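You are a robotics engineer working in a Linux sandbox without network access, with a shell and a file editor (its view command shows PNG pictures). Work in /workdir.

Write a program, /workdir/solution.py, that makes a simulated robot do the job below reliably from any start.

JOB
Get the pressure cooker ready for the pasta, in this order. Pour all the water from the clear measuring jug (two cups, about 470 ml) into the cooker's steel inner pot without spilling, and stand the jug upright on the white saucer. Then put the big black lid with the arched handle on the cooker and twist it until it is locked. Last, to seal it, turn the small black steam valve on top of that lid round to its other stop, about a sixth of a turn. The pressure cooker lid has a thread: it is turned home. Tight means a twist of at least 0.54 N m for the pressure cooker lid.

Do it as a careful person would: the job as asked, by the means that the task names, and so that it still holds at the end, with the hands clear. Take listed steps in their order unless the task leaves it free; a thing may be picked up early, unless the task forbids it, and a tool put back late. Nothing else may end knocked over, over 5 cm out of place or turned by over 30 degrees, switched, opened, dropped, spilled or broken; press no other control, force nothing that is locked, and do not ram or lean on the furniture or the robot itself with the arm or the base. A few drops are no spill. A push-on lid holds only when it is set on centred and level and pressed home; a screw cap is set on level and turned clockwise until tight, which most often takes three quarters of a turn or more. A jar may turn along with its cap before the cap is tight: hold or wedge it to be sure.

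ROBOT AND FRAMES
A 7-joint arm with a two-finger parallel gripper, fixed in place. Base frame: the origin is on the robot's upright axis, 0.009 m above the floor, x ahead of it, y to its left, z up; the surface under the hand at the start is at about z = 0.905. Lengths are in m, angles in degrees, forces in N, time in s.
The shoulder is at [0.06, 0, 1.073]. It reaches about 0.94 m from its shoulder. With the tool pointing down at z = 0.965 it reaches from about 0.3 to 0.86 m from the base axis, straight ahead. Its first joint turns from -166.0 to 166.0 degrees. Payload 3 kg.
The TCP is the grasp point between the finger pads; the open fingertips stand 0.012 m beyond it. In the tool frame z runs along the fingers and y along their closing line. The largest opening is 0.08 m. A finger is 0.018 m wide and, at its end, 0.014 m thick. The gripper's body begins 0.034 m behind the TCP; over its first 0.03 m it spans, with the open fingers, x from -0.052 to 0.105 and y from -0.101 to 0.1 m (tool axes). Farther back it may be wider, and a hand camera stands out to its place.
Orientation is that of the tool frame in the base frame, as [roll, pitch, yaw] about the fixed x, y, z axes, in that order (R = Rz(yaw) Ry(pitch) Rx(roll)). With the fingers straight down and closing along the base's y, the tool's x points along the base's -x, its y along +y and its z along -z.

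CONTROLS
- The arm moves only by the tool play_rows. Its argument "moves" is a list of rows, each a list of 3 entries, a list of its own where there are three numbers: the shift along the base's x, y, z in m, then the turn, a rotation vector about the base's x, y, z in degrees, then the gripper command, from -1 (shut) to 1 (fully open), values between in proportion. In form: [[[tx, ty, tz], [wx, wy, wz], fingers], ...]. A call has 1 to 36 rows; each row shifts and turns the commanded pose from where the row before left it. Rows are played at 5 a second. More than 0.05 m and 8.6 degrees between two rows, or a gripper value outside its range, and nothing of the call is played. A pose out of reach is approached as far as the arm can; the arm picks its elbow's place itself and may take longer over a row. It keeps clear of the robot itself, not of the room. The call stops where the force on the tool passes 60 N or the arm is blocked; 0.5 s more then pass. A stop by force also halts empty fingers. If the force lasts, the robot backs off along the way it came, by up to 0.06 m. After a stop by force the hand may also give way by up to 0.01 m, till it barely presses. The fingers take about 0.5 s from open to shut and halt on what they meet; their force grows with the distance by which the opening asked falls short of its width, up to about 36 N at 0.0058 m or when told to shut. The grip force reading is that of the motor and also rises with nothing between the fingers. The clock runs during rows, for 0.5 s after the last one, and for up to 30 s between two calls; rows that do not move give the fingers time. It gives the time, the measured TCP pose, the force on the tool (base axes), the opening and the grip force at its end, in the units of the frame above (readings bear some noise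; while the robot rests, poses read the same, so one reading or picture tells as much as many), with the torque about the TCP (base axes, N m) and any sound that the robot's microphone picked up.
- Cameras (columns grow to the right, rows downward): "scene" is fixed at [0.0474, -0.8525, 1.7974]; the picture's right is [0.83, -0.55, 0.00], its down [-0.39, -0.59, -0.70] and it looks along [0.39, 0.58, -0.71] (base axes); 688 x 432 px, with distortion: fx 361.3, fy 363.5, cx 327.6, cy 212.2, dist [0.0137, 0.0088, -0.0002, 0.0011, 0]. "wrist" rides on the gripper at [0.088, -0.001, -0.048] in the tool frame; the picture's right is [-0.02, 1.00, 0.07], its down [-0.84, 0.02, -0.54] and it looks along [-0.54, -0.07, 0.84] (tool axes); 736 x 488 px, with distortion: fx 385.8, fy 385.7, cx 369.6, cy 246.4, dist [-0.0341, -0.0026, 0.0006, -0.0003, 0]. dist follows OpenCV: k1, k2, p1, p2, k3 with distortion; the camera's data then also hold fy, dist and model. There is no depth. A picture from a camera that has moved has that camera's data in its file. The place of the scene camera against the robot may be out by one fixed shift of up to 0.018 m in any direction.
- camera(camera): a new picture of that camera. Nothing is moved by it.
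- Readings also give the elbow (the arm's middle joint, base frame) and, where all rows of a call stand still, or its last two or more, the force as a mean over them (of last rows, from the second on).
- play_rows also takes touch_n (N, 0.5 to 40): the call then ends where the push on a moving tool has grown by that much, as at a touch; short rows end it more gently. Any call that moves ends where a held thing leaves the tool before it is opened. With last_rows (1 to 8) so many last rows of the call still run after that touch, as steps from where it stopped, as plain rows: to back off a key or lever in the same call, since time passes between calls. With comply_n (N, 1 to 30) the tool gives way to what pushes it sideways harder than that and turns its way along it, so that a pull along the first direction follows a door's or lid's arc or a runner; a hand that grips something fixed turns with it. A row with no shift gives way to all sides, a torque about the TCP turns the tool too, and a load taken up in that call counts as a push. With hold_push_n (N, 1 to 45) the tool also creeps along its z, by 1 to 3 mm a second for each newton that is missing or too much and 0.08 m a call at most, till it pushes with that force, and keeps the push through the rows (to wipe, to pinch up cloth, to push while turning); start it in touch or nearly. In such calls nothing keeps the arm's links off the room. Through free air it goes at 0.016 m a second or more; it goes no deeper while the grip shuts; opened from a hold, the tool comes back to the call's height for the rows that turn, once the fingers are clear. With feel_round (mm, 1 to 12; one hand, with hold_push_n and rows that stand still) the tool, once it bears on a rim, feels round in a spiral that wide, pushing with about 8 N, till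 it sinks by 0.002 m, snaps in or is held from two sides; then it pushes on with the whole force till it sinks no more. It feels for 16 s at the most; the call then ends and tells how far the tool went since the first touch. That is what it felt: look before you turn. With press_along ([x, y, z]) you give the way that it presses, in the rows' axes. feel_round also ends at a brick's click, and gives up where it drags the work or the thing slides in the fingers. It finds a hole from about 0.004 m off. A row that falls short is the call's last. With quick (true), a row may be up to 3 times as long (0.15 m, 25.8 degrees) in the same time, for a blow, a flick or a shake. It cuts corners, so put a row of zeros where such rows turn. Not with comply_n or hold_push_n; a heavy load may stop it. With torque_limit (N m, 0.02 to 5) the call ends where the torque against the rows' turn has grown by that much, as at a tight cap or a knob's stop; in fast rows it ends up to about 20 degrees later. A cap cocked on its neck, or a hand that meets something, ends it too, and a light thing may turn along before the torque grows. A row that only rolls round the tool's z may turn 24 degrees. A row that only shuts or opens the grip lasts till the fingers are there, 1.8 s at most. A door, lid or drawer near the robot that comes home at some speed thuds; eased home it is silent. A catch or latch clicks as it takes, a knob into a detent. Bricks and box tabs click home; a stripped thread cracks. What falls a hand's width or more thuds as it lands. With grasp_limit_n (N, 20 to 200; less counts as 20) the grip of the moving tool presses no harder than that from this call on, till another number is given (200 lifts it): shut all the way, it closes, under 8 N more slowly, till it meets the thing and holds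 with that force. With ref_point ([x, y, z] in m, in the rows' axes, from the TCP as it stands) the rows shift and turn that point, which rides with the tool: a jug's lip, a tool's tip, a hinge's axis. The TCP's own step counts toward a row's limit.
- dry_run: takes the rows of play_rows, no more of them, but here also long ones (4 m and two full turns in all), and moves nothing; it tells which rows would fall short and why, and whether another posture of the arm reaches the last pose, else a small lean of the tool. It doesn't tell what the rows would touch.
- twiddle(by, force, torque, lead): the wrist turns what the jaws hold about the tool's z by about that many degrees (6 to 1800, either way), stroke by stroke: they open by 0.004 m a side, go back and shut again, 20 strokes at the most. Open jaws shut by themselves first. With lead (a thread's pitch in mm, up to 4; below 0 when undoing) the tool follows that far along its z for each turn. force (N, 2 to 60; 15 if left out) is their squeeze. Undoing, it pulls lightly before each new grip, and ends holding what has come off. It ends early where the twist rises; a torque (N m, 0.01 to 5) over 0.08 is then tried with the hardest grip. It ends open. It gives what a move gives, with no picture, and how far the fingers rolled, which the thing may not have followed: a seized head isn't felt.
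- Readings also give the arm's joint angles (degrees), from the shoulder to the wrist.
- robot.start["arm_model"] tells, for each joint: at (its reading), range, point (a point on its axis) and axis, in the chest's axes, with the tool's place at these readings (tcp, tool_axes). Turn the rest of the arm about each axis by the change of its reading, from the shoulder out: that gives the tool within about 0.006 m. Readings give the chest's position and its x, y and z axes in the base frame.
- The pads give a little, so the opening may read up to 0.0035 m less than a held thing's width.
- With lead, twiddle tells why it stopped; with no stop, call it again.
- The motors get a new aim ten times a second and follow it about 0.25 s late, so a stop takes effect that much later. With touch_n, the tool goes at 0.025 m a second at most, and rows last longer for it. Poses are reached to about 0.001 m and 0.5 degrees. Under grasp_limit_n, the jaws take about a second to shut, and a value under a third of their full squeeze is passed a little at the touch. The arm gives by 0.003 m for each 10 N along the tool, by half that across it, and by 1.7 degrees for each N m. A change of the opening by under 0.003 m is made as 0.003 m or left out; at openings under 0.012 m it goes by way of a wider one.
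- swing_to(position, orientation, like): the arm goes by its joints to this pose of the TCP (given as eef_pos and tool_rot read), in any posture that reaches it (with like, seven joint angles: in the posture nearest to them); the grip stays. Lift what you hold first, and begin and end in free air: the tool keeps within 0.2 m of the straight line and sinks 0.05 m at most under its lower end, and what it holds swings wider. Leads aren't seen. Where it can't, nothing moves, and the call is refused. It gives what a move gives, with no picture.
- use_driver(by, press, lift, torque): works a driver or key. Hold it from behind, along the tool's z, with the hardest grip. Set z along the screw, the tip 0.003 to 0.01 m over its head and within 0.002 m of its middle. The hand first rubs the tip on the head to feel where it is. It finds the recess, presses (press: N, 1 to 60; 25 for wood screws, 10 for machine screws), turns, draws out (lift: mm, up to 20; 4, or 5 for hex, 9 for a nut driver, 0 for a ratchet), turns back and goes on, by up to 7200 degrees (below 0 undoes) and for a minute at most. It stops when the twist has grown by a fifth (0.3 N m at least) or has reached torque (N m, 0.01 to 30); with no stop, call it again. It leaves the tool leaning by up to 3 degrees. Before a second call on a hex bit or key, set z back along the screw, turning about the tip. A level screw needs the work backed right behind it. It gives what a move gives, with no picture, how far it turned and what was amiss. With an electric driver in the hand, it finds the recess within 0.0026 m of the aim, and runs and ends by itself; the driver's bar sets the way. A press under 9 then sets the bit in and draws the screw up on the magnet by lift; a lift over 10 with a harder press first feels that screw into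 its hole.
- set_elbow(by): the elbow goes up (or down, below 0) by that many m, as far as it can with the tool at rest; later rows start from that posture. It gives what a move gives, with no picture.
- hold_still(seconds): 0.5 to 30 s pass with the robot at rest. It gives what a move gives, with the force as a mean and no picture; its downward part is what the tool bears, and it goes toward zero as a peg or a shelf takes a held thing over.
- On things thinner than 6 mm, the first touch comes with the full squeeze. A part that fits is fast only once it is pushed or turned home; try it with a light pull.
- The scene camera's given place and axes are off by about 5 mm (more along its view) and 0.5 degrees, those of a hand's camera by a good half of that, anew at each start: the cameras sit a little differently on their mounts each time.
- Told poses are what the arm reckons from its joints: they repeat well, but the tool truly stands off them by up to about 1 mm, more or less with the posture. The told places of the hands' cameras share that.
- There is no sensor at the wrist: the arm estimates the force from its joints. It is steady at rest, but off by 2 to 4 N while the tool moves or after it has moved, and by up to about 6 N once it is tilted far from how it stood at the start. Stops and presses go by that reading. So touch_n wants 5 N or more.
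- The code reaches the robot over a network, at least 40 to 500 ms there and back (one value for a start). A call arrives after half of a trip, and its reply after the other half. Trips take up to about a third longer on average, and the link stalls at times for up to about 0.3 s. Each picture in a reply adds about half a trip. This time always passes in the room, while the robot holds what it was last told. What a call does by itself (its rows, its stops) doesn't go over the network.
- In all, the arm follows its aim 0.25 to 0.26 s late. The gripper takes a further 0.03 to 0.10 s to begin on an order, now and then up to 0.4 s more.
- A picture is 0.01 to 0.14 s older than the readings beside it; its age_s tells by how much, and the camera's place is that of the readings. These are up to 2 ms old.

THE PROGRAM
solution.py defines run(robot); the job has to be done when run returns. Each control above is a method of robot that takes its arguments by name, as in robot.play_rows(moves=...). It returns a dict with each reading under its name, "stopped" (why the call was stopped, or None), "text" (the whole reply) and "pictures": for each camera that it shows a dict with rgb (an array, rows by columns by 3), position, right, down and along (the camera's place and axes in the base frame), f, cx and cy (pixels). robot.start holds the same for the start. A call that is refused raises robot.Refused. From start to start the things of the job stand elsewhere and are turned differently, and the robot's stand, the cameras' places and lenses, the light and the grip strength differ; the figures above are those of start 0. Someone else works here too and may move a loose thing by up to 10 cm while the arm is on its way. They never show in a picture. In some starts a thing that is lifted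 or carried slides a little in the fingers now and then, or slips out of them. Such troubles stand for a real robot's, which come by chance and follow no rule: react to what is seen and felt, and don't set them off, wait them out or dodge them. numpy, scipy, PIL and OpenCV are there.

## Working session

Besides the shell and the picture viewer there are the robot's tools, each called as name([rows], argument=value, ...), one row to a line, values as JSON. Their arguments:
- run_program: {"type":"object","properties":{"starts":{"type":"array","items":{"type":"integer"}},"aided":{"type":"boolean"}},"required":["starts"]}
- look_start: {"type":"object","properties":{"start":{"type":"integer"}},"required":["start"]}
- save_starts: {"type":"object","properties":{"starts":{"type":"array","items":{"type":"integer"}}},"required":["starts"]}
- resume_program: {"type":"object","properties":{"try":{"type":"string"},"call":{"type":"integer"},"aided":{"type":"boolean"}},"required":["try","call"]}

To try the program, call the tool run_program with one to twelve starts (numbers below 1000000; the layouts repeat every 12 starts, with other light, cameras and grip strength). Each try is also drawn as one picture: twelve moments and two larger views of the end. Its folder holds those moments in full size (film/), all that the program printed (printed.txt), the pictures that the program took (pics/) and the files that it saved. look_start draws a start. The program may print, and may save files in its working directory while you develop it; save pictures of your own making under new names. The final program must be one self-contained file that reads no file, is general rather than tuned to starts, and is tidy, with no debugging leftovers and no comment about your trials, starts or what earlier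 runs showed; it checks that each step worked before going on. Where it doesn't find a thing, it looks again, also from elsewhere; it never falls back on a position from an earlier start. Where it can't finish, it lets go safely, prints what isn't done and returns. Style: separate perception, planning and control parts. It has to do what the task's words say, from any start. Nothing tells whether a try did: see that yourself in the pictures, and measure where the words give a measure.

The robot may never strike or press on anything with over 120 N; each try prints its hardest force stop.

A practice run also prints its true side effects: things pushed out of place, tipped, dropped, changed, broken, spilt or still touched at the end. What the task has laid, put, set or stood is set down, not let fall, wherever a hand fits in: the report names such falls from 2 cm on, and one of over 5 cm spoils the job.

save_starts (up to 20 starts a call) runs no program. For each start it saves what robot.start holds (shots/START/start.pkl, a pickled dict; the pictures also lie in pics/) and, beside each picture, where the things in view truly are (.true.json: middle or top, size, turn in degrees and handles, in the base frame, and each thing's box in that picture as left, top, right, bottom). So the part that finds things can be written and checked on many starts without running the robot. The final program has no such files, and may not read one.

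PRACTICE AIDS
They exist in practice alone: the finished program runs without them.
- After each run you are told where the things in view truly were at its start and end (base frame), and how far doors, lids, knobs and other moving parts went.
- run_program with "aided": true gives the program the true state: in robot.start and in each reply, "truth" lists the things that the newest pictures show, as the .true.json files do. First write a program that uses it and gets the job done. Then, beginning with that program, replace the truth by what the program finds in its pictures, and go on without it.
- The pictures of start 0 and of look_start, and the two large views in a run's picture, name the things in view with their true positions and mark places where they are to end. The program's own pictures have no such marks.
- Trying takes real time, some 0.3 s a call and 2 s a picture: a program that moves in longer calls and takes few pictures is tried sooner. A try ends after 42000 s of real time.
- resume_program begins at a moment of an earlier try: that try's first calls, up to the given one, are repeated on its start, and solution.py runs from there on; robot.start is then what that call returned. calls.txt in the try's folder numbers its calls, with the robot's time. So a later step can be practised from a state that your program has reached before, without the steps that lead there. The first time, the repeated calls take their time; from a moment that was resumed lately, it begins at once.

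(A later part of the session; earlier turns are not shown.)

View /workdir/dev/sc0.png

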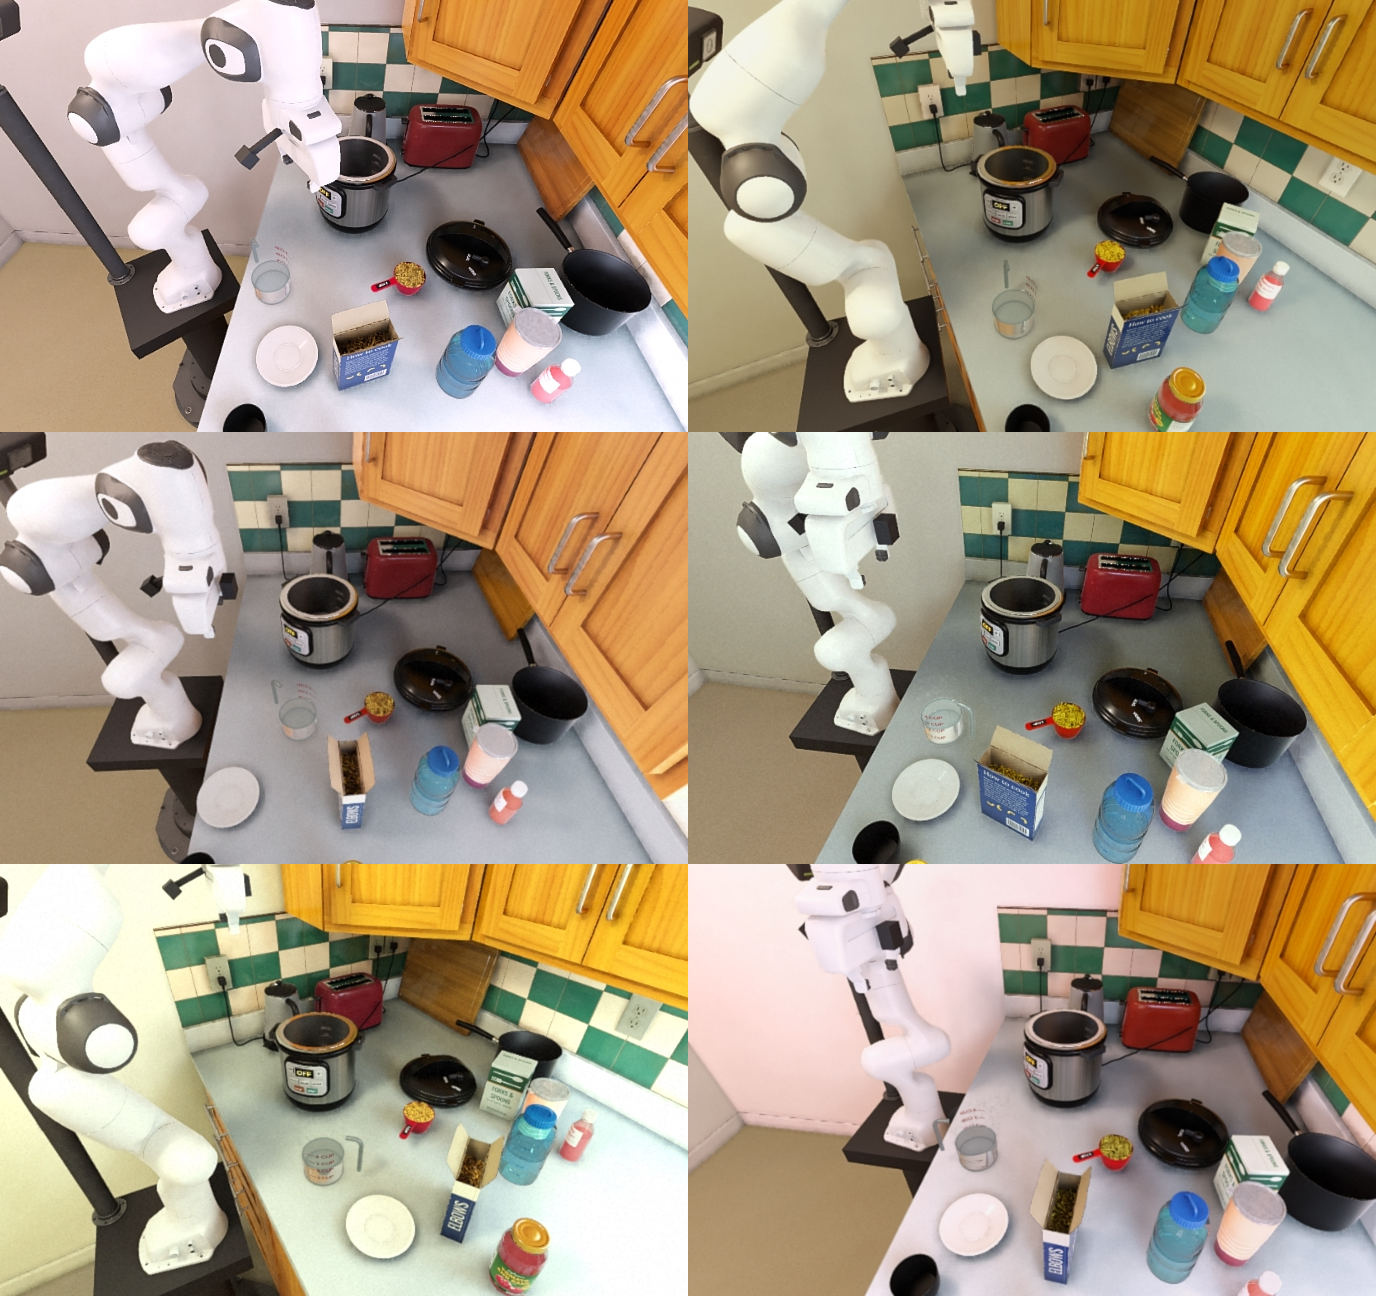

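View /workdir/dev/sc1.png

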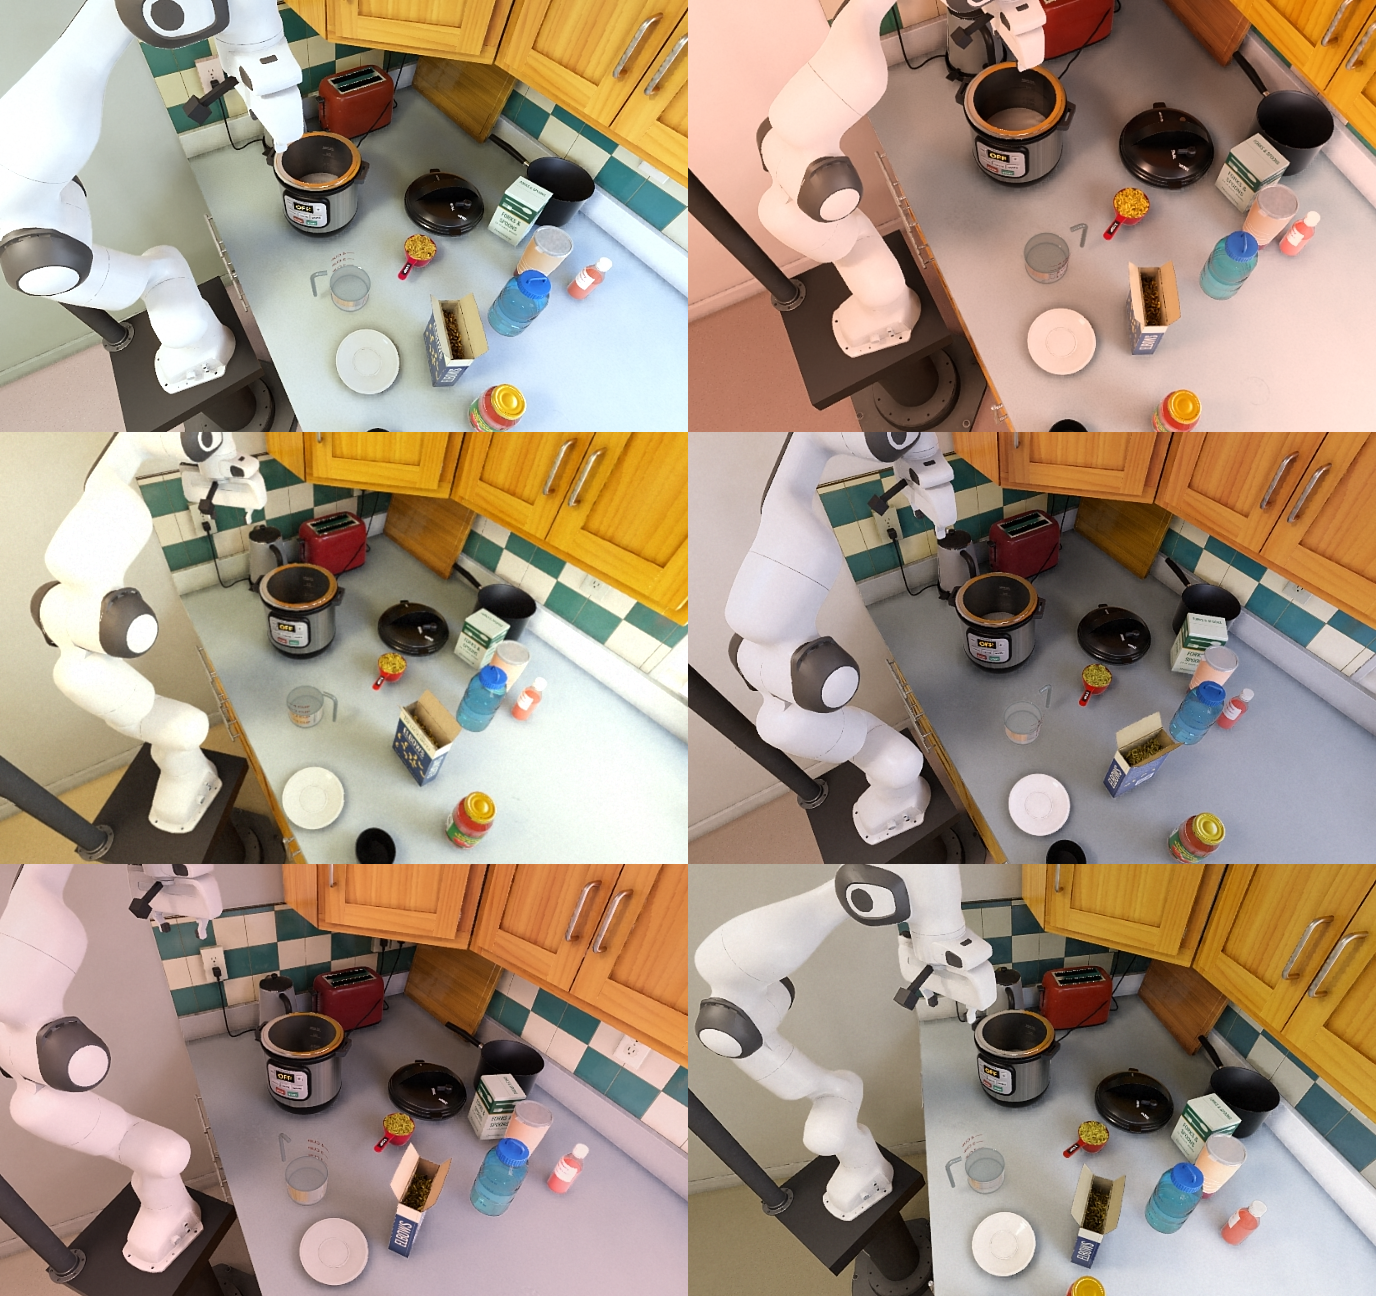

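View /workdir/dev/w0.png

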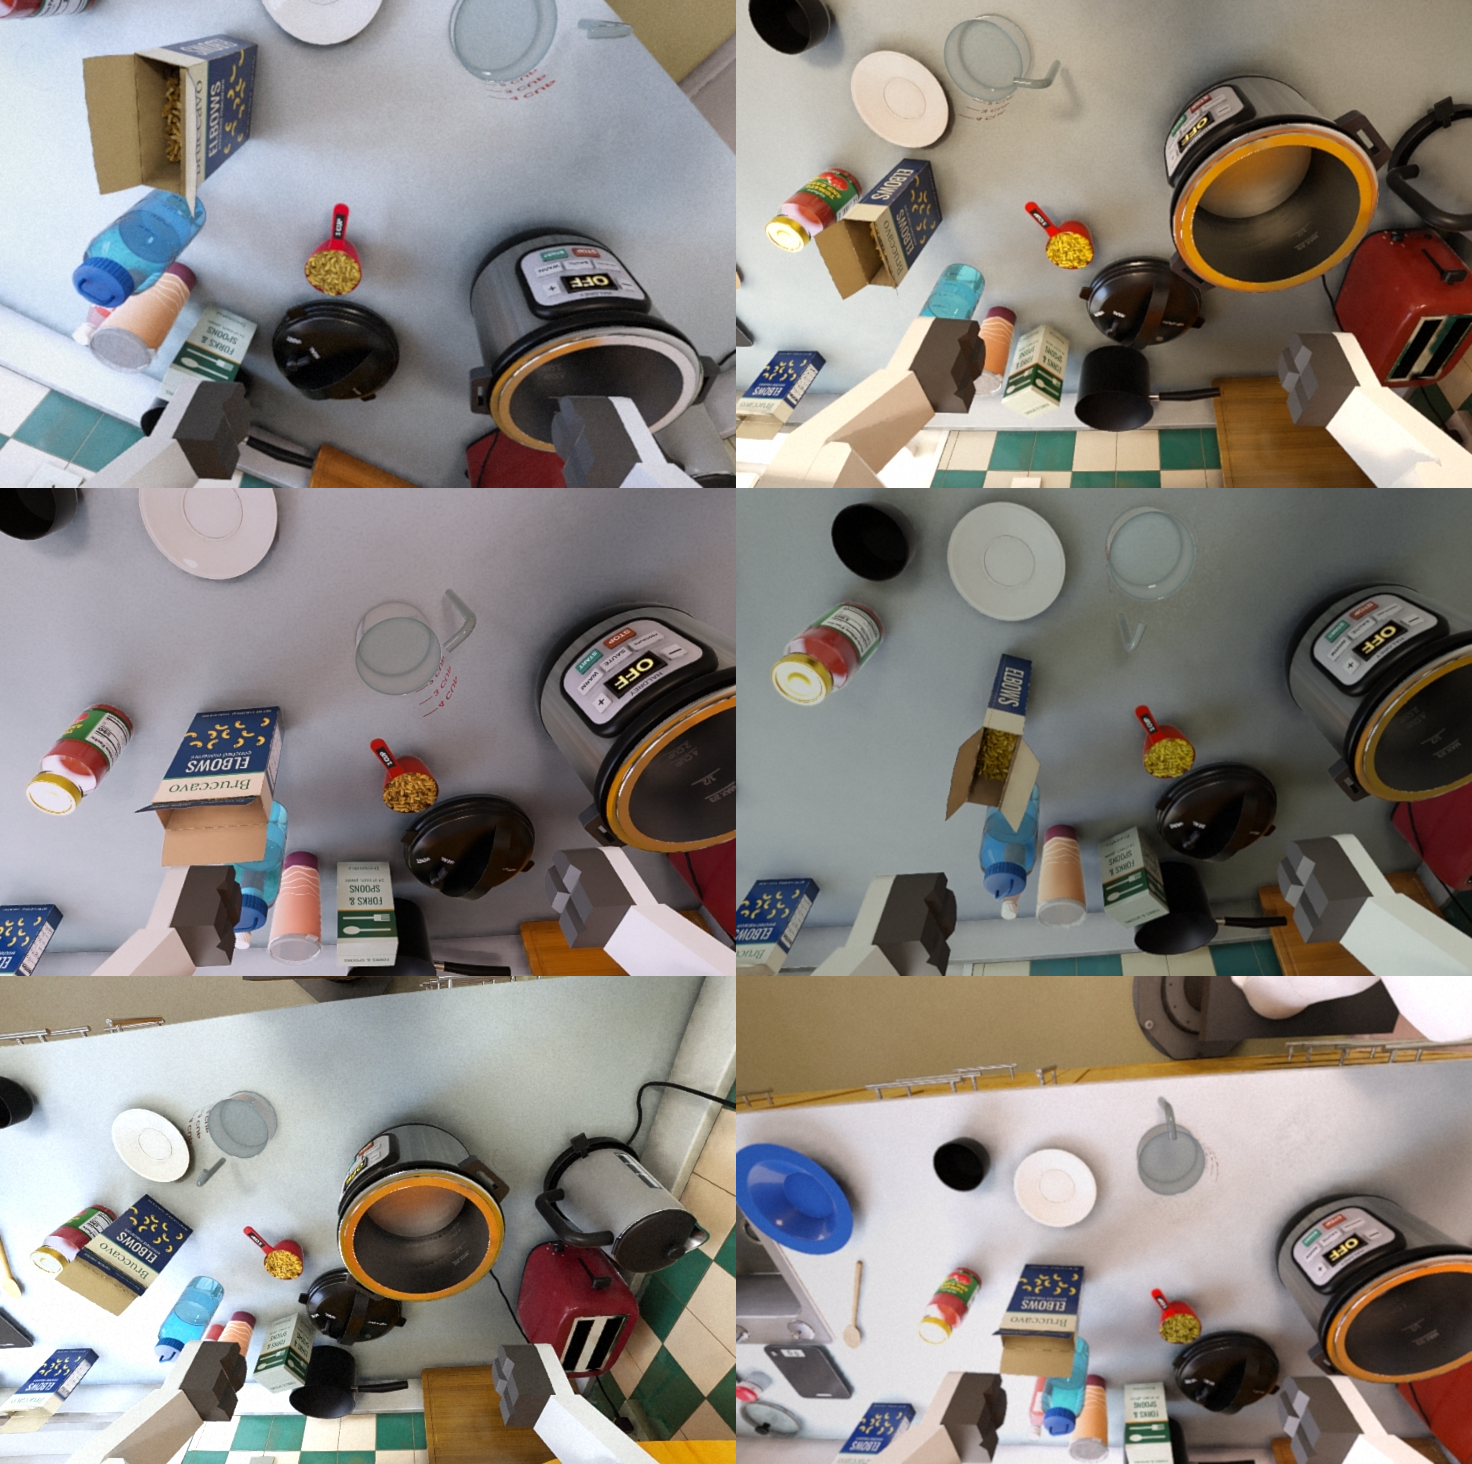

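```bash
cd /workdir && cat > dev/crop.py <<'E'
import pickle, json, numpy as np, cv2,sys
out=[]
for s in range(20):
    d=pickle.load(open(f'shots/{s}/start.pkl','rb'))
    T={t['name']:t for t in json.load(open(f'shots/{s}/pics/000_scene.true.json'))['things']}
    b=T['measuring jug']['box'];cx=(b[0]+b[2])//2;cy=(b[1]+b[3])//2
    im=d['pictures']['scene']['rgb']
    c=cv2.getRectSubPix(im,(100,100),(cx,cy))
    out.append(cv2.resize(c,(300,300),interpolation=cv2.INTER_CUBIC))
S=np.vstack([np.hstack(out[i*5:i*5+5]) for i in range(4)])
cv2.imwrite('dev/jugs.png',S[...,::-1])
E
python3 dev/crop.py
```

```text
(no output)
```

View /workdir/dev/jugs.png

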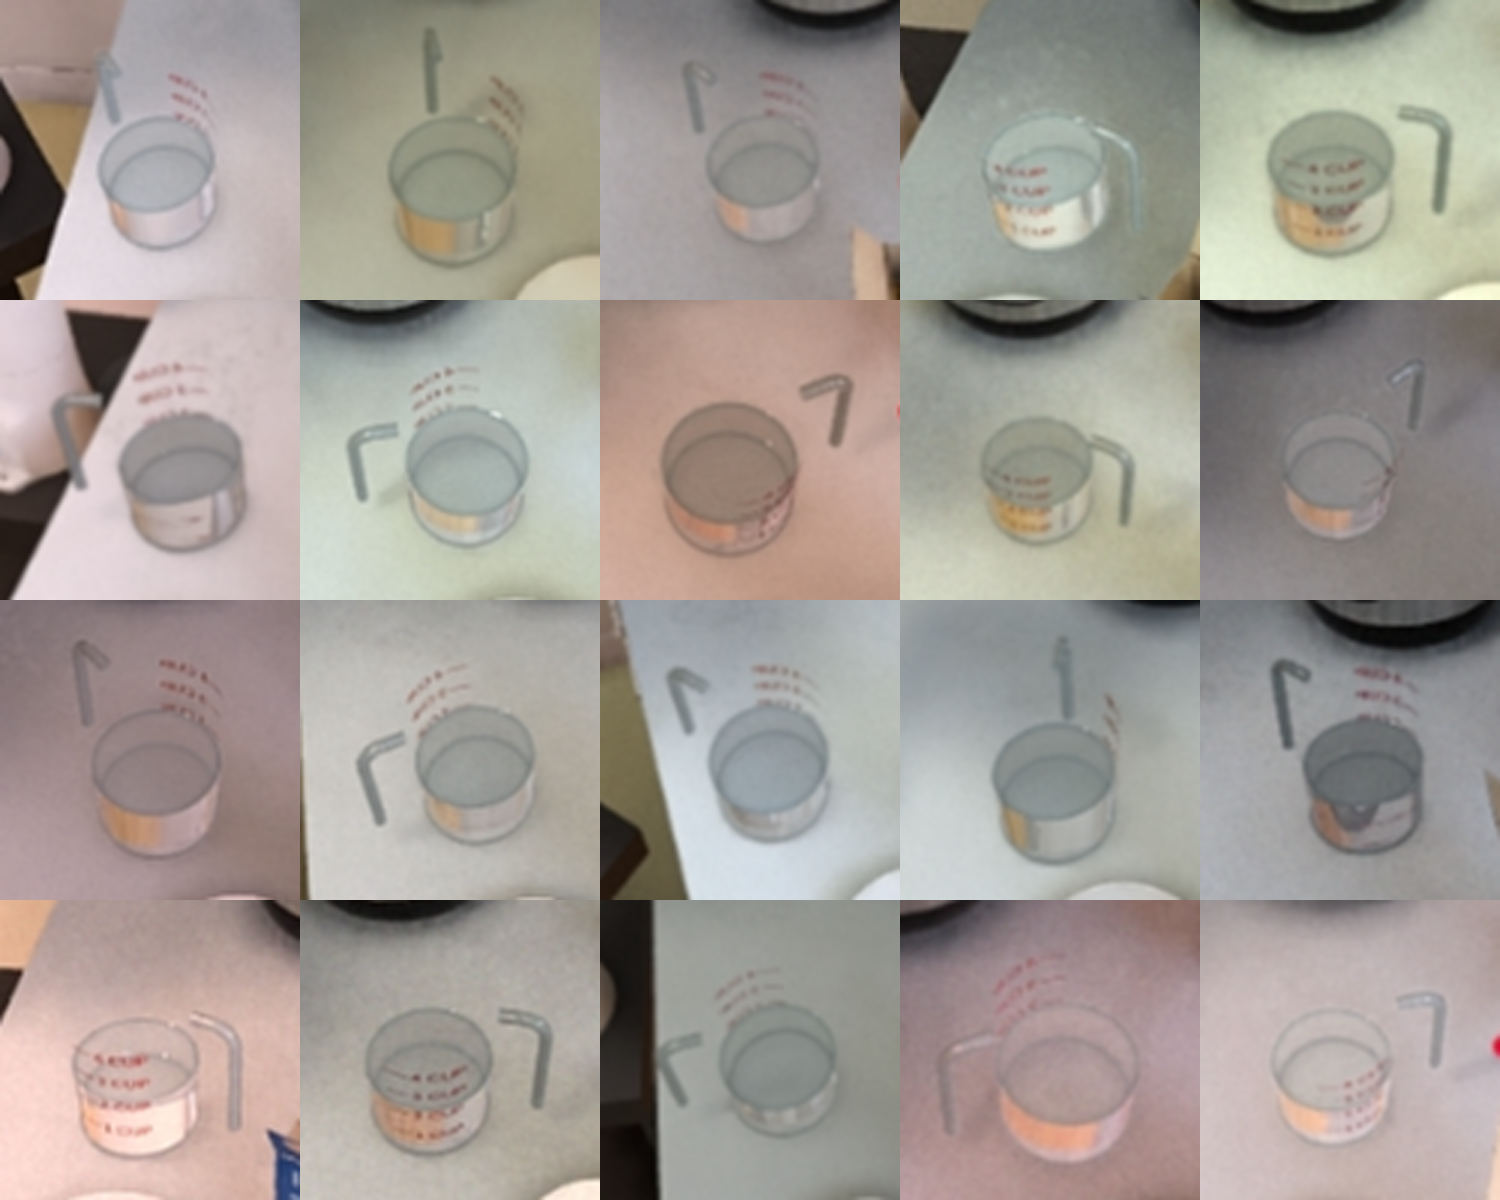

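```bash
cd /workdir && cat > dev/cams.py <<'E'
import pickle, json, numpy as np
from scipy.spatial.transform import Rotation as Rot
np.set_printoptions(precision=3,suppress=True,linewidth=200)
for s in range(20):
    d=pickle.load(open(f'shots/{s}/start.pkl','rb'))
    R=Rot.from_euler('xyz',d['tool_rot'],degrees=True).as_matrix();p=np.array(d['eef_pos'])
    c=d['pictures']['wrist']
    print(s,R.T@(c['position']-p),R.T@c['along'],R.T@c['right'],c['f'],c['dist'],c['model'],d['pictures']['scene']['dist'],d['pictures']['scene']['model'])
E
python3 dev/cams.py
```

```text
0 [ 0.088 -0.    -0.047] [-0.541 -0.069  0.838] [-0.021  0.998  0.068] 385.8 [-0.034 -0.003  0.001 -0.     0.   ] radial [ 0.014  0.009 -0.     0.001  0.   ] radial
1 [ 0.085 -0.003 -0.051] [-0.609  0.015  0.793] [0.042 0.999 0.014] 394.8 [-0.063  0.001 -0.     0.     0.   ] radial [ 0.017 -0.007  0.    -0.002  0.   ] radial
2 [ 0.089 -0.006 -0.049] [-0.567  0.014  0.824] [-0.023  0.999 -0.033] 417.2 [-0.058  0.011  0.002  0.001  0.   ] radial [ 0.031  0.003  0.001 -0.001  0.   ] radial
3 [ 0.09  -0.004 -0.047] [-0.573  0.043  0.818] [-0.031  0.997 -0.074] 413.0 [-0.083  0.023  0.001  0.     0.   ] radial [0.011 0.    0.001 0.001 0.   ] radial
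4 [ 0.086  0.003 -0.05 ] [-0.554 -0.025  0.833] [-0.014  1.     0.02 ] 339.5 [-0.08   0.029  0.     0.002  0.   ] radial [ 0.042 -0.025 -0.001 -0.     0.   ] radial
5 [ 0.086 -0.006 -0.053] [-0.492 -0.069  0.868] [-0.051  0.997  0.051] 342.5 [-0.04   0.013  0.001  0.002  0.   ] radial [-0.021  0.02   0.    -0.001  0.   ] radial
6 [ 0.093 -0.003 -0.053] [-0.492  0.006  0.871] [-0.03   0.999 -0.024] 388.4 [-0.074  0.027 -0.001 -0.001  0.   ] radial [ 0.005 -0.005  0.001  0.001  0.   ] radial
7 [ 0.082 -0.002 -0.047] [-0.573 -0.028  0.819] [0.06  0.995 0.075] 408.4 [-0.086  0.008 -0.    -0.001  0.   ] radial [ 0.035 -0.013  0.     0.002  0.   ] radial
8 [ 0.086 -0.003 -0.048] [-0.549 -0.002  0.836] [-0.067  0.997 -0.042] 430.6 [-0.083  0.012  0.    -0.001  0.   ] radial [ 0.014 -0.008  0.002 -0.001  0.   ] radial
9 [ 0.091 -0.005 -0.048] [-0.607  0.059  0.793] [ 0.015  0.998 -0.063] 383.0 [-0.041  0.021 -0.001  0.003  0.   ] radial [-0.028  0.017 -0.002 -0.001  0.   ] radial
10 [ 0.09   0.004 -0.052] [-0.548 -0.017  0.836] [-0.018  1.     0.009] 351.6 [-0.04   0.016 -0.     0.     0.   ] radial [-0.007 -0.015 -0.001 -0.     0.   ] radial
11 [ 0.086 -0.    -0.047] [-0.502  0.05   0.863] [-0.032  0.997 -0.076] 369.8 [-0.062  0.004  0.    -0.     0.   ] radial [-0.015  0.009 -0.     0.001  0.   ] radial
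12 [ 0.091  0.006 -0.053] [-0.594  0.059  0.802] [-0.015  0.996 -0.084] 353.2 [-0.101  0.026  0.001  0.     0.   ] radial [ 0.     0.002 -0.002 -0.     0.   ] radial
13 [ 0.089  0.005 -0.048] [-0.53   0.058  0.846] [ 0.044  0.998 -0.041] 384.0 [-0.06   0.008 -0.    -0.     0.   ] radial [-0.01  -0.    -0.001 -0.     0.   ] radial
14 [ 0.092  0.004 -0.049] [-0.516 -0.038  0.856] [0.029 0.998 0.062] 354.7 [-0.101  0.03   0.     0.     0.   ] radial [-0.03   0.018 -0.    -0.001  0.   ] radial
15 [ 0.092  0.005 -0.049] [-0.578 -0.017  0.816] [-0.009  1.     0.015] 391.1 [-0.054  0.022 -0.001  0.     0.   ] radial [-0.03   0.005 -0.001 -0.001  0.   ] radial
16 [ 0.094  0.    -0.051] [-0.574 -0.068  0.816] [-0.095  0.995  0.017] 428.2 [-0.027 -0.01  -0.002  0.001  0.   ] radial [ 0.018  0.003  0.001 -0.001  0.   ] radial
17 [ 0.095 -0.004 -0.053] [-0.609  0.011  0.793] [-0.059  0.997 -0.059] 357.7 [-0.035 -0.001 -0.002 -0.001  0.   ] radial [-0.015 -0.008  0.002 -0.002  0.   ] radial
18 [ 0.083 -0.001 -0.048] [-0.49   0.002  0.872] [-0.001  1.    -0.004] 344.4 [-0.064  0.017  0.001 -0.001  0.   ] radial [ 0.014 -0.013  0.001  0.001  0.   ] radial
19 [ 0.093 -0.002 -0.052] [-0.546  0.035  0.837] [-0.055  0.996 -0.078] 379.8 [-0.039  0.023 -0.002  0.001  0.   ] radial [-0.004 -0.005 -0.001 -0.002  0.   ] radial
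```

look_start(start=7)

```text
time: 0.0
eef_pos: [0.4769, 0.0885, 1.396]
tool_rot: [180.0, -0.1, 180.0]
force: [0.0, 0.0, 0.0]
moment: [0.0, 0.0, 0.0]
grip_width: 0.08
grip_force: 0.0
joint angles: [7.2, -14.2, 3.6, 85.1, 1.0, 109.2, 11.1]
elbow: [0.0618, 0.006, 1.4001]
chest position: [-0.0, -0.0001, 1.0729]
chest axes: [[1.0, 0.0, 0.0], [0.0, 1.0, 0.0], [0.0, 0.0, 1.0]]
pictures: runs/002_start7/pics/000_scene.png, runs/002_start7/pics/000_wrist.png
```

View /workdir/runs/002_start7/pics/000_scene.png

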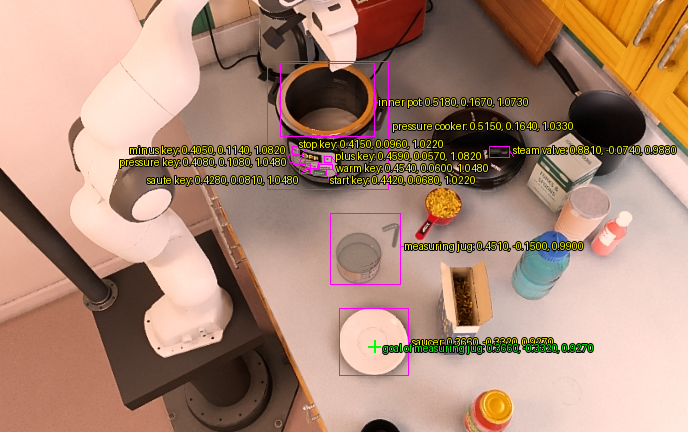

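```bash
cd /workdir && cat > dev/lib0.py <<'E'
import pickle
import numpy as np, cv2
from scipy.spatial.transform import Rotation as Rot
np.set_printoptions(precision=4,suppress=True,linewidth=200)
def unit(v): v=np.asarray(v,float); return v/np.linalg.norm(v)
def rot(axis,deg): return Rot.from_rotvec(unit(axis)*np.radians(deg)).as_matrix()
Z=np.array([0,0,1.])
DOWN=np.diag([-1.,1,-1])
def hd(deg): return np.array([np.cos(np.radians(deg)),np.sin(np.radians(deg)),0])
class Arm:
    def __init__(s,robot):
        s.r=robot; s.take(robot.start); s.n=0
        s.cam=None
        if 'wrist' in robot.start.get('pictures',{}): s.setcam(robot.start['pictures']['wrist'])
    def setcam(s,c):
        s.cp=s.R.T@(c['position']-s.p); s.cR=s.R.T@np.column_stack([c['right'],c['down'],c['along']])
    def take(s,o):
        s.o=o; s.p=np.array(o['eef_pos']); s.R=Rot.from_euler('xyz',o['tool_rot'],degrees=True).as_matrix()
        if not hasattr(s,'g'): s.g=1.0 if o['grip_width']>0.07 else -1.0
        return o
    def show(s,tag=''):
        o=s.o; print(tag,'t',o['time'],o['eef_pos'],o['tool_rot'],'F',o['force'],'M',o['moment'],'w',o['grip_width'],o['grip_force'],'q',o['joint angles'],o['stopped'],{k:v for k,v in o.items() if k not in('time','eef_pos','tool_rot','force','moment','grip_width','grip_force','joint angles','stopped','text','pictures','truth','elbow','chest position','chest axes','arm_model')})
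    def rows(s,p,R,step=0.04,turn=7):
        d=np.asarray(p)-s.p; w=np.degrees(Rot.from_matrix(R@s.R.T).as_rotvec())
        n=int(max(1,np.ceil(np.linalg.norm(d)/step),np.ceil(np.linalg.norm(w)/turn)))
        return [[list(d/n),list(w/n),s.g]]*n
    def go(s,p,R=None,step=0.04,turn=7,**kw):
        rows=s.rows(p,s.R if R is None else R,step,turn)
        for i in range(0,len(rows),36):
            o=s.take(s.r.play_rows(moves=rows[i:i+36],**kw))
            if o['stopped']: break
        return o
    def grip(s,g,n=1,**kw):
        s.g=g; return s.take(s.r.play_rows(moves=[[[0,0,0],[0,0,0],g]]*n,**kw))
    def pic(s,cam,name):
        o=s.r.camera(camera=cam)
        if cam=='wrist' and 'eef_pos' in o: s.take(o); s.setcam(o['pictures']['wrist'])
        pickle.dump(dict(o),open(f'{name}.pkl','wb')); return o
    def look(s,target,az,el,dist):
        """camera looks along heading az, down by el"""
        a=hd(az)*np.cos(np.radians(el))-Z*np.sin(np.radians(el))
        right=hd(az+90); down=np.cross(a,right)
        R=np.column_stack([right,down,a])@s.cR.T
        R=Rot.from_matrix(R).as_matrix()
        return np.asarray(target)-a*dist-R@s.cp,R
def truth(o): 
    t=o['truth']
    if isinstance(t,dict): t=t['things']
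    return {x['name']:x for x in t}
E
cat > dev/e1.py <<'E'
def run(robot):
    A=Arm(robot)
    T=truth(robot.start); print(T.keys())
    pot=np.array(T['inner pot']['centre']); pot[2]=T['inner pot']['foot_top_z'][1]
    v=np.array(T['steam valve']['pivot']); jug=np.array(T['measuring jug']['centre'])
    lid=v+[-0.02,0.04,-0.01]
    k=0
    for tgt,az,el,d in [(pot,0,85,0.3),(pot,0,50,0.28),(pot,40,30,0.3),(lid,0,60,0.35),(lid,0,70,0.22),(lid,0,55,0.2),(lid,-40,55,0.2),(lid,40,55,0.2),(lid,0,60,0.4),(jug,0,88,0.3),(jug,-60,55,0.27),(jug,60,55,0.27)]:
        p,R=A.look(tgt,az,el,d)
        o=A.go(p,R); A.show(k)
        if k==0: print(o['text'],o.keys(),o['pictures'].keys())
        o=A.pic('wrist',f'v{k}')
        if k==0: print(o['text'],o.keys())
        print(list(truth(o)))
        for n,t in truth(o).items():
            if 'lid' in n and 'kettle' not in n: print(t)
        k+=1
    print(robot.dry_run(moves=[[[0.8,0,0],[0,0,0],1]]))
    print(robot.dry_run(moves=[[[0.1,0,0],[0,0,0],1]]))
E
cat dev/lib0.py dev/e1.py > solution.py
```

```text
(no output)
```

run_program(starts=[7], aided=true)

```text
start 7: the program ran to its end; ended at 28 s after 26 calls; force stops 0; side effects: none; picture: runs/003_start7/film.png
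truly, at the start (base frame, m): measuring jug middle [0.451, -0.15, 0.99], turned -5.0 degrees; inner pot middle [0.518, 0.167, 1.073], turned -46.0 degrees; saucer middle [0.366, -0.332, 0.927], turned -176.0 degrees; pressure cooker middle [0.515, 0.164, 1.033], turned -46.0 degrees; steam valve middle [0.881, -0.074, 0.988], turned to 0.0 degrees (shut 0.0, open 60.0); plus key middle [0.459, 0.057, 1.082], slid to -0.0 (shut 0.0, open 0.002); minus key middle [0.405, 0.114, 1.082], slid to -0.0 (shut 0.0, open 0.002); warm key middle [0.454, 0.06, 1.048], slid to -0.0 (shut 0.0, open 0.002); saute key middle [0.428, 0.081, 1.048], slid to -0.0 (shut 0.0, open 0.002); pressure key middle [0.408, 0.108, 1.048], slid to -0.0 (shut 0.0, open 0.002); start key middle [0.442, 0.068, 1.022], slid to -0.0 (shut 0.0, open 0.002); stop key middle [0.415, 0.096, 1.022], slid to -0.0 (shut 0.0, open 0.002)
truly, at the end (base frame, m): measuring jug middle [0.451, -0.15, 0.99], turned -5.0 degrees; inner pot middle [0.518, 0.167, 1.073], turned -46.0 degrees; saucer middle [0.366, -0.332, 0.927], turned -176.0 degrees; pressure cooker middle [0.515, 0.164, 1.033], turned -46.0 degrees; steam valve middle [0.881, -0.074, 0.988], turned to 0.0 degrees (shut 0.0, open 60.0); open pasta box front flap middle [0.507, -0.367, 1.125], turned to 125.0 degrees (shut 0.0, open 185.0); open pasta box back flap middle [0.568, -0.398, 1.125], turned to 115.0 degrees (shut 0.0, open 185.0); open pasta box middle [0.539, -0.383, 1.01], turned -117.0 degrees; plus key middle [0.459, 0.057, 1.082], slid to -0.0 (shut 0.0, open 0.002); warm key middle [0.454, 0.06, 1.048], slid to -0.0 (shut 0.0, open 0.002); start key middle [0.442, 0.068, 1.022], slid to -0.0 (shut 0.0, open 0.002); saute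 key middle [0.428, 0.081, 1.048], slid to -0.0 (shut 0.0, open 0.002); minus key middle [0.405, 0.114, 1.082], slid to -0.0 (shut 0.0, open 0.002); red measuring cup middle [0.642, -0.144, 0.948], turned -153.0 degrees; stop key middle [0.415, 0.096, 1.022], slid to -0.0 (shut 0.0, open 0.002); pressure key middle [0.408, 0.108, 1.048], slid to -0.0 (shut 0.0, open 0.002)
truly, parts that move: steam valve turns from 0 (shut) to 60 (open) degrees: 0 at the start, 0 to 0 on the way, 0 at the end; plus key slides from 0 (shut) to 2 (open) mm: -0 at the start, -0 to -0 on the way, -0 at the end; minus key slides from 0 (shut) to 2 (open) mm: -0 at the start, -0 to -0 on the way, -0 at the end; warm key slides from 0 (shut) to 2 (open) mm: -0 at the start, -0 to -0 on the way, -0 at the end; saute key slides from 0 (shut) to 2 (open) mm: -0 at the start, -0 to -0 on the way, -0 at the end; pressure key slides from 0 (shut) to 2 (open) mm: -0 at the start, -0 to -0 on the way, -0 at the end; start key slides from 0 (shut) to 2 (open) mm: -0 at the start, -0 to -0 on the way, -0 at the end; stop key slides from 0 (shut) to 2 (open) mm: -0 at the start, -0 to -0 on the way, -0 at the end
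8, 0.02], 'yaw': -176.0, 'tilt': 0, 'foot_top_z': [0.917, 0.937]}, {'name': 'pressure cooker', 'centre': [0.515, 0.164, 1.033], 'size': [0.28, 0.241, 0.23], 'yaw': -46.0, 'tilt': 0, 'foot_top_z': [0.917, 1.148], 'handles': [[0.427, 0.263, 1.128], [0.609, 0.071, 1.128]]}, {'name': 'steam valve', 'centre': [0.881, -0.074, 0.988], 'handles': [[0.865, -0.066, 0.989]], 'moves': 'turns', 'axis': [0.0, 0.0, 1.0], 'pivot': [0.886, -0.076, 0.977], 'now': 0.0, 'shut_open': [0.0, 60.0]}, {'name': 'open pasta box front flap', 'centre': [0.507, -0.367, 1.125], 'handles': [[0.5, -0.363, 1.136]], 'moves': 'turns', 'axis': [-0.46, -0.89, 0.0], 'pivot': [0.519, -0.373, 1.106], 'now': 125.0, 'shut_open': [0.0, 185.0]}, {'name': 'open pasta box back flap', 'centre': [0.568, -0.398, 1.125], 'handles': [[0.574, -0.401, 1.137]], 'moves': 'turns', 'axis': [0.46, 0.89, 0.0], 'pivot': [0.56, -0.394, 1.104], 'now': 115.0, 'shut_open': [0.0, 185.0]}, {'name': 'open pasta box', 'centre': [0.539, -0.383, 1.01], 'size': [0.125, 0.046, 0.185], 'yaw': -117.0, 'tilt': 0, 'foot_top_z': [0.917, 1.102]}, {'name': 'plus key', 'centre': [0.459, 0.057, 1.082], 'handles': [[0.458, 0.054, 1.082]], 'moves': 'slides', 'axis': [0.47, 0.88, 0.0], 'now': -0.0, 'shut_open': [0.0, 0.002]}, {'name': 'warm key', 'centre': [0.454, 0.06, 1.048], 'handles': [[0.453, 0.058, 1.048]], 'moves': 'slides', 'axis': [0.51, 0.86, 0.0], 'now': -0.0, 'shut_open': [0.0, 0.002]}, {'name': 'start key', 'centre': [0.442, 0.068, 1.022], 'handles': [[0.441, 0.066, 1.022]], 'moves': 'slides', 'axis': [0.61, 0.79, 0.0], 'now': -0.0, 'shut_open': [0.0, 0.002]}, {'name': 'saute key', 'centre': [0.428, 0.081, 1.048], 'handles': [[0.426, 0.079, 1.048]], 'moves': 'slides', 'axis': [0.73, 0.69, 0.0], 'now': -0.0, 'shut_open': [0.0, 0.002]}, {'name':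 'minus key', 'centre': [0.405, 0.114, 1.082], 'handles': [[0.403, 0.113, 1.082]], 'moves': 'slides', 'axis': [0.91, 0.42, 0.0], 'now': -0.0, 'shut_open': [0.0, 0.002]}, {'name': 'red measuring cup', 'centre': [0.642, -0.144, 0.948], 'size': [0.161, 0.087, 0.061], 'yaw': -153.0, 'tilt': 0, 'foot_top_z': [0.917, 0.979]}, {'name': 'stop key', 'centre': [0.415, 0.096, 1.022], 'handles': [[0.413, 0.095, 1.022]], 'moves': 'slides', 'axis': [0.82, 0.57, 0.0], 'now': -0.0, 'shut_open': [0.0, 0.002]}, {'name': 'pressure key', 'centre': [0.408, 0.108, 1.048], 'handles': [[0.406, 0.107, 1.048]], 'moves': 'slides', 'axis': [0.88, 0.47, 0.0], 'now': -0.0, 'shut_open': [0.0, 0.002]}], 'pictures': {}}
```

```bash
cd /workdir; ls runs/003_start7 runs/003_start7/*/ | head -70; cut -c1-420 runs/003_start7/printed.txt | grep -v "^\['"; cat > dev/sheet.py <<'E'
import sys,cv2,numpy as np
def sheet(ims,name,cols=2,scale=1):
    ims=[cv2.resize(i,None,fx=scale,fy=scale,interpolation=cv2.INTER_AREA if scale<1 else cv2.INTER_CUBIC) for i in ims]
    h=max(i.shape[0] for i in ims);w=max(i.shape[1] for i in ims)
    rows=(len(ims)+cols-1)//cols
    S=np.zeros((h*rows,w*cols,3),np.uint8)
    for k,i in enumerate(ims): S[k//cols*h:k//cols*h+i.shape[0],k%cols*w:k%cols*w+i.shape[1]]=i
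    cv2.imwrite(name,S)
if __name__=='__main__':
    sheet([cv2.imread(f) for f in sys.argv[4:]],sys.argv[1],int(sys.argv[2]),float(sys.argv[3]))
E
```

```text
runs/003_start7:
calls.txt
film
film.png
pics
printed.txt
solution.py
v0.pkl
v1.pkl
v10.pkl
v11.pkl
v2.pkl
v3.pkl
v4.pkl
v5.pkl
v6.pkl
v7.pkl
v8.pkl
v9.pkl

runs/003_start7/film/:
00_0s.png
01_0s.png
02_6s.png
03_6s.png
04_12s.png
05_12s.png
06_20s.png
07_20s.png
08_28s.png
09_28s.png
10_28s.png
11_28s.png

runs/003_start7/pics/:
000_scene.json
000_scene.png
000_wrist.json
000_wrist.png
002_wrist.json
002_wrist.png
004_wrist.json
004_wrist.png
007_wrist.json
007_wrist.png
009_wrist.json
009_wrist.png
011_wrist.json
011_wrist.png
014_wrist.json
014_wrist.png
016_wrist.json
016_wrist.png
018_wrist.json
018_wrist.png
020_wrist.json
020_wrist.png
023_wrist.json
023_wrist.png
025_wrist.json
025_wrist.png
028_wrist.json
028_wrist.png
dict_keys(['measuring jug', 'inner pot', 'saucer', 'pressure cooker', 'steam valve', 'plus key', 'minus key', 'warm key', 'saute key', 'pressure key', 'start key', 'stop key'])
0 t 1.7 [0.5324, 0.1576, 1.3706] [177.9, -26.0, 176.4] F [-1.2, -1.9, 0.5] M [-0.06, 0.1, -0.07] w 0.08 0.1 q [9.4, 29.4, 7.2, 27.3, 13.0, 146.7, 30.0] None {'out of reach, approached as far as the arm can': 'row 5 (row 5: the arm is stretched; short by 0.013 m and 4.0 degrees)', "joints allow a turn about the tool's z of": [90.0, -250.0]}
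time: 1.7
eef_pos: [0.5324, 0.1576, 1.3706]
tool_rot: [177.9, -26.0, 176.4]
force: [-1.2, -1.9, 0.5]
moment: [-0.06, 0.1, -0.07]
grip_width: 0.08
grip_force: 0.1
joint angles: [9.4, 29.4, 7.2, 27.3, 13.0, 146.7, 30.0]
elbow: [0.2819, 0.047, 1.3082]
out of reach, approached as far as the arm can: row 5 (row 5: the arm is stretched; short by 0.013 m and 4.0 degrees)
joints allow a turn about the tool's z of: [90.0, -250.0]
chest position: [0.0001, -0.0001, 1.0729]
chest axes: [[1.0, 0.0, -0.0001], [0.0, 1.0, 0.0], [0.0001, 0.0, 1.0]] dict_keys(['stopped', 'text', 'time', 'eef_pos', 'tool_rot', 'force', 'moment', 'grip_width', 'grip_force', 'joint angles', 'elbow', 'out of reach, approached as far as the arm can', "joints allow a turn about the tool's z of", 'chest position', 'chest axes', 'truth', 'pictures']) dict_keys([])
taken dict_keys(['stopped', 'text', 'taken', 'truth', 'pictures'])
1 t 3.6 [0.4249, 0.1675, 1.3237] [175.4, 4.5, 176.4] F [-0.7, 0.1, 0.9] M [-0.06, 0.13, 0.04] w 0.08 0.1 q [15.9, -28.8, 5.3, 111.3, 4.9, 91.3, 24.4] None {"joints allow a turn about the tool's z of": [150.0, -300.0]}
2 t 5.8 [0.3903, 0.0607, 1.2925] [174.1, 25.2, -143.4] F [-0.6, 0.9, 0.7] M [-0.35, 0.18, -0.1] w 0.08 0.2 q [26.0, -52.6, -15.0, 135.6, 3.0, 74.7, -23.7] None {"joints allow a turn about the tool's z of": [130.0, -240.0]}
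3 t 9.0 [0.755, -0.0319, 1.2187] [175.7, -4.2, 177.8] F [0.1, -0.5, 0.6] M [0.04, 0.22, 0.01] w 0.08 0.1 q [3.2, 46.1, -23.2, 27.5, 21.6, 112.6, -4.0] None {'out of reach, approached as far as the arm can': 'row 10 (row 10: the arm is stretched; short by 0.014 m and 2.0 degrees)', "joints allow a turn about the tool's z of": [120.0, -210.0]}
{'name': 'pressure cooker lid', 'centre': [0.869, -0.007, 0.971], 'size': [0.282, 0.248, 0.108], 'yaw': -115.0, 'tilt': 0, 'foot_top_z': [0.917, 1.025], 'handles': [[0.869, -0.007, 1.018]]}
{'name': 'tumbler lid', 'centre': [0.903, -0.328, 1.094], 'size': [0.09, 0.1, 0.009], 'yaw': -81.0, 'tilt': 0, 'foot_top_z': [1.09, 1.099]}
4 t 10.1 [0.7556, -0.0316, 1.2166] [175.6, -4.3, 177.8] F [0.7, 0.1, 0.9] M [-0.2, 0.29, 0.05] w 0.08 0.0 q [1.2, 43.7, -14.5, 31.2, 14.6, 110.4, -2.9] None {'out of reach, approached as far as the arm can': 'row 1 (row 1: the arm is stretched; short by 0.036 m and 3.0 degrees)', "joints allow a turn about the tool's z of": [120.0, -210.0]}
{'name': 'pressure cooker lid', 'centre': [0.869, -0.007, 0.971], 'size': [0.282, 0.248, 0.108], 'yaw': -115.0, 'tilt': 0, 'foot_top_z': [0.917, 1.025], 'handles': [[0.869, -0.007, 1.018]]}
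{'name': 'tumbler lid', 'centre': [0.903, -0.328, 1.094], 'size': [0.09, 0.1, 0.009], 'yaw': -81.0, 'tilt': 0, 'foot_top_z': [1.09, 1.099]}
5 t 12.0 [0.8331, -0.035, 1.0837] [175.9, 0.1, 176.5] F [-0.3, -0.6, 1.3] M [-0.05, 0.18, 0.05] w 0.08 0.2 q [-0.9, 56.6, -9.2, 29.2, 11.8, 94.6, -1.6] None {"joints allow a turn about the tool's z of": [120.0, -210.0]}
{'name': 'pressure cooker lid', 'centre': [0.869, -0.007, 0.971], 'size': [0.282, 0.248, 0.108], 'yaw': -115.0, 'tilt': 0, 'foot_top_z': [0.917, 1.025], 'handles': [[0.869, -0.007, 1.018]]}
{'name': 'tumbler lid', 'centre': [0.903, -0.328, 1.094], 'size': [0.09, 0.1, 0.009], 'yaw': -81.0, 'tilt': 0, 'foot_top_z': [1.09, 1.099]}
6 t 13.9 [0.8424, -0.0147, 1.0848] [175.7, -0.1, 136.4] F [-0.4, -0.6, 0.0] M [-0.08, 0.12, 0.07] w 0.08 0.1 q [1.4, 53.4, -9.0, 35.5, 10.6, 88.8, 39.9] None {"joints allow a turn about the tool's z of": [80.0, -250.0]}
{'name': 'pressure cooker lid', 'centre': [0.869, -0.007, 0.971], 'size': [0.282, 0.248, 0.108], 'yaw': -115.0, 'tilt': 0, 'foot_top_z': [0.917, 1.025], 'handles': [[0.869, -0.007, 1.018]]}
{'name': 'tumbler lid', 'centre': [0.903, -0.328, 1.094], 'size': [0.09, 0.1, 0.009], 'yaw': -81.0, 'tilt': 0, 'foot_top_z': [1.09, 1.099]}
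7 t 15.3 [0.8404, -0.0252, 1.0826] [175.5, 0.2, 156.6] F [0.7, 1.0, 0.4] M [-0.32, 0.16, 0.08] w 0.08 0.0 q [-1.6, 60.0, -5.5, 23.4, 9.0, 95.0, 20.0] None {'out of reach, approached as far as the arm can': 'row 4 (row 4: the arm is stretched; short by 0.004 m and 7.0 degrees)', "joints allow a turn about the tool's z of": [100.0, -230.0]}
{'name': 'pressure cooker lid', 'centre': [0.869, -0.007, 0.971], 'size': [0.282, 0.248, 0.108], 'yaw': -115.0, 'tilt': 0, 'foot_top_z': [0.917, 1.025], 'handles': [[0.869, -0.007, 1.018]]}
{'name': 'tumbler lid', 'centre': [0.903, -0.328, 1.094], 'size': [0.09, 0.1, 0.009], 'yaw': -81.0, 'tilt': 0, 'foot_top_z': [1.09, 1.099]}
8 t 16.8 [0.7798, -0.0312, 1.19] [175.9, -2.9, 168.7] F [-1.9, 0.7, 1.6] M [-0.27, -0.03, -0.05] w 0.08 0.0 q [-2.8, 48.5, -3.6, 26.6, 7.3, 107.3, 8.2] None {'out of reach, approached as far as the arm can': 'row 4 (row 4: the arm is stretched; short by 0.011 m and 1.0 degrees)', "joints allow a turn about the tool's z of": [110.0, -220.0]}
{'name': 'pressure cooker lid', 'centre': [0.869, -0.007, 0.971], 'size': [0.282, 0.248, 0.108], 'yaw': -115.0, 'tilt': 0, 'foot_top_z': [0.917, 1.025], 'handles': [[0.869, -0.007, 1.018]]}
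{'name': 'tumbler lid', 'centre': [0.903, -0.328, 1.094], 'size': [0.09, 0.1, 0.009], 'yaw': -81.0, 'tilt': 0, 'foot_top_z': [1.09, 1.099]}
9 t 20.2 [0.4836, -0.1496, 1.2058] [178.0, -32.8, 175.9] F [0.7, -1.1, -0.1] M [-0.02, 0.23, -0.14] w 0.08 0.0 q [-15.7, 2.3, -1.2, 93.9, -5.3, 116.3, -13.1] None {"joints allow a turn about the tool's z of": [130.0, -190.0]}
10 t 22.9 [0.4166, -0.0869, 1.1626] [175.5, -0.2, 116.8] F [-0.8, -0.6, -0.1] M [-0.01, 0.09, 0.35] w 0.08 0.1 q [-21.3, -37.3, 4.8, 140.8, 6.5, 73.4, 44.2] None {"joints allow a turn about the tool's z of": [130.0, -320.0]}
11 t 27.9 [0.4141, -0.2125, 1.1652] [175.6, -0.3, -123.4] F [-0.4, -0.9, 1.5] M [0.08, 0.15, 0.14] w 0.08 0.0 q [-0.8, -26.6, -25.1, 128.1, -10.5, 80.9, -77.6] None {"joints allow a turn about the tool's z of": [210.0, -180.0]}
{'stopped': None, 'text': 'would fall short: row 1 (row 1: the arm is stretched; short by 0.462 m and 0.0 degrees; no clear posture reaches the last pose from here)', 'would fall short': 'row 1 (row 1: the arm is stretched; short by 0.462 m and 0.0 degrees; no clear posture reaches the last pose from here)', 'truth': [{'name': 'measuring jug', 'centre': [0.451, -0.15, 0.99], 'size': [0.162, 0.12, 0.145], 'yaw': -5.0,
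{'stopped': None, 'text': 'every row is in reach', 'every row is in reach': '', 'truth': [{'name': 'measuring jug', 'centre': [0.451, -0.15, 0.99], 'size': [0.162, 0.12, 0.145], 'yaw': -5.0, 'tilt': 0, 'foot_top_z': [0.917, 1.063], 'handles': [[0.524, -0.157, 0.993]]}, {'name': 'inner pot', 'centre': [0.518, 0.167, 1.073], 'size': [0.212, 0.212, 0.154], 'yaw': -46.0, 'tilt': 0, 'foot_top_z': [0.995, 1.15]}, {'name': 
```

```bash
cd /workdir && P=runs/003_start7/pics; python3 dev/sheet.py dev/a.png 2 1 $P/002_wrist.png $P/004_wrist.png $P/007_wrist.png $P/023_wrist.png $P/025_wrist.png $P/028_wrist.png;  python3 dev/sheet.py dev/b.png 2 1 $P/009_wrist.png $P/014_wrist.png $P/016_wrist.png $P/020_wrist.png
```

```text
(no output)
```

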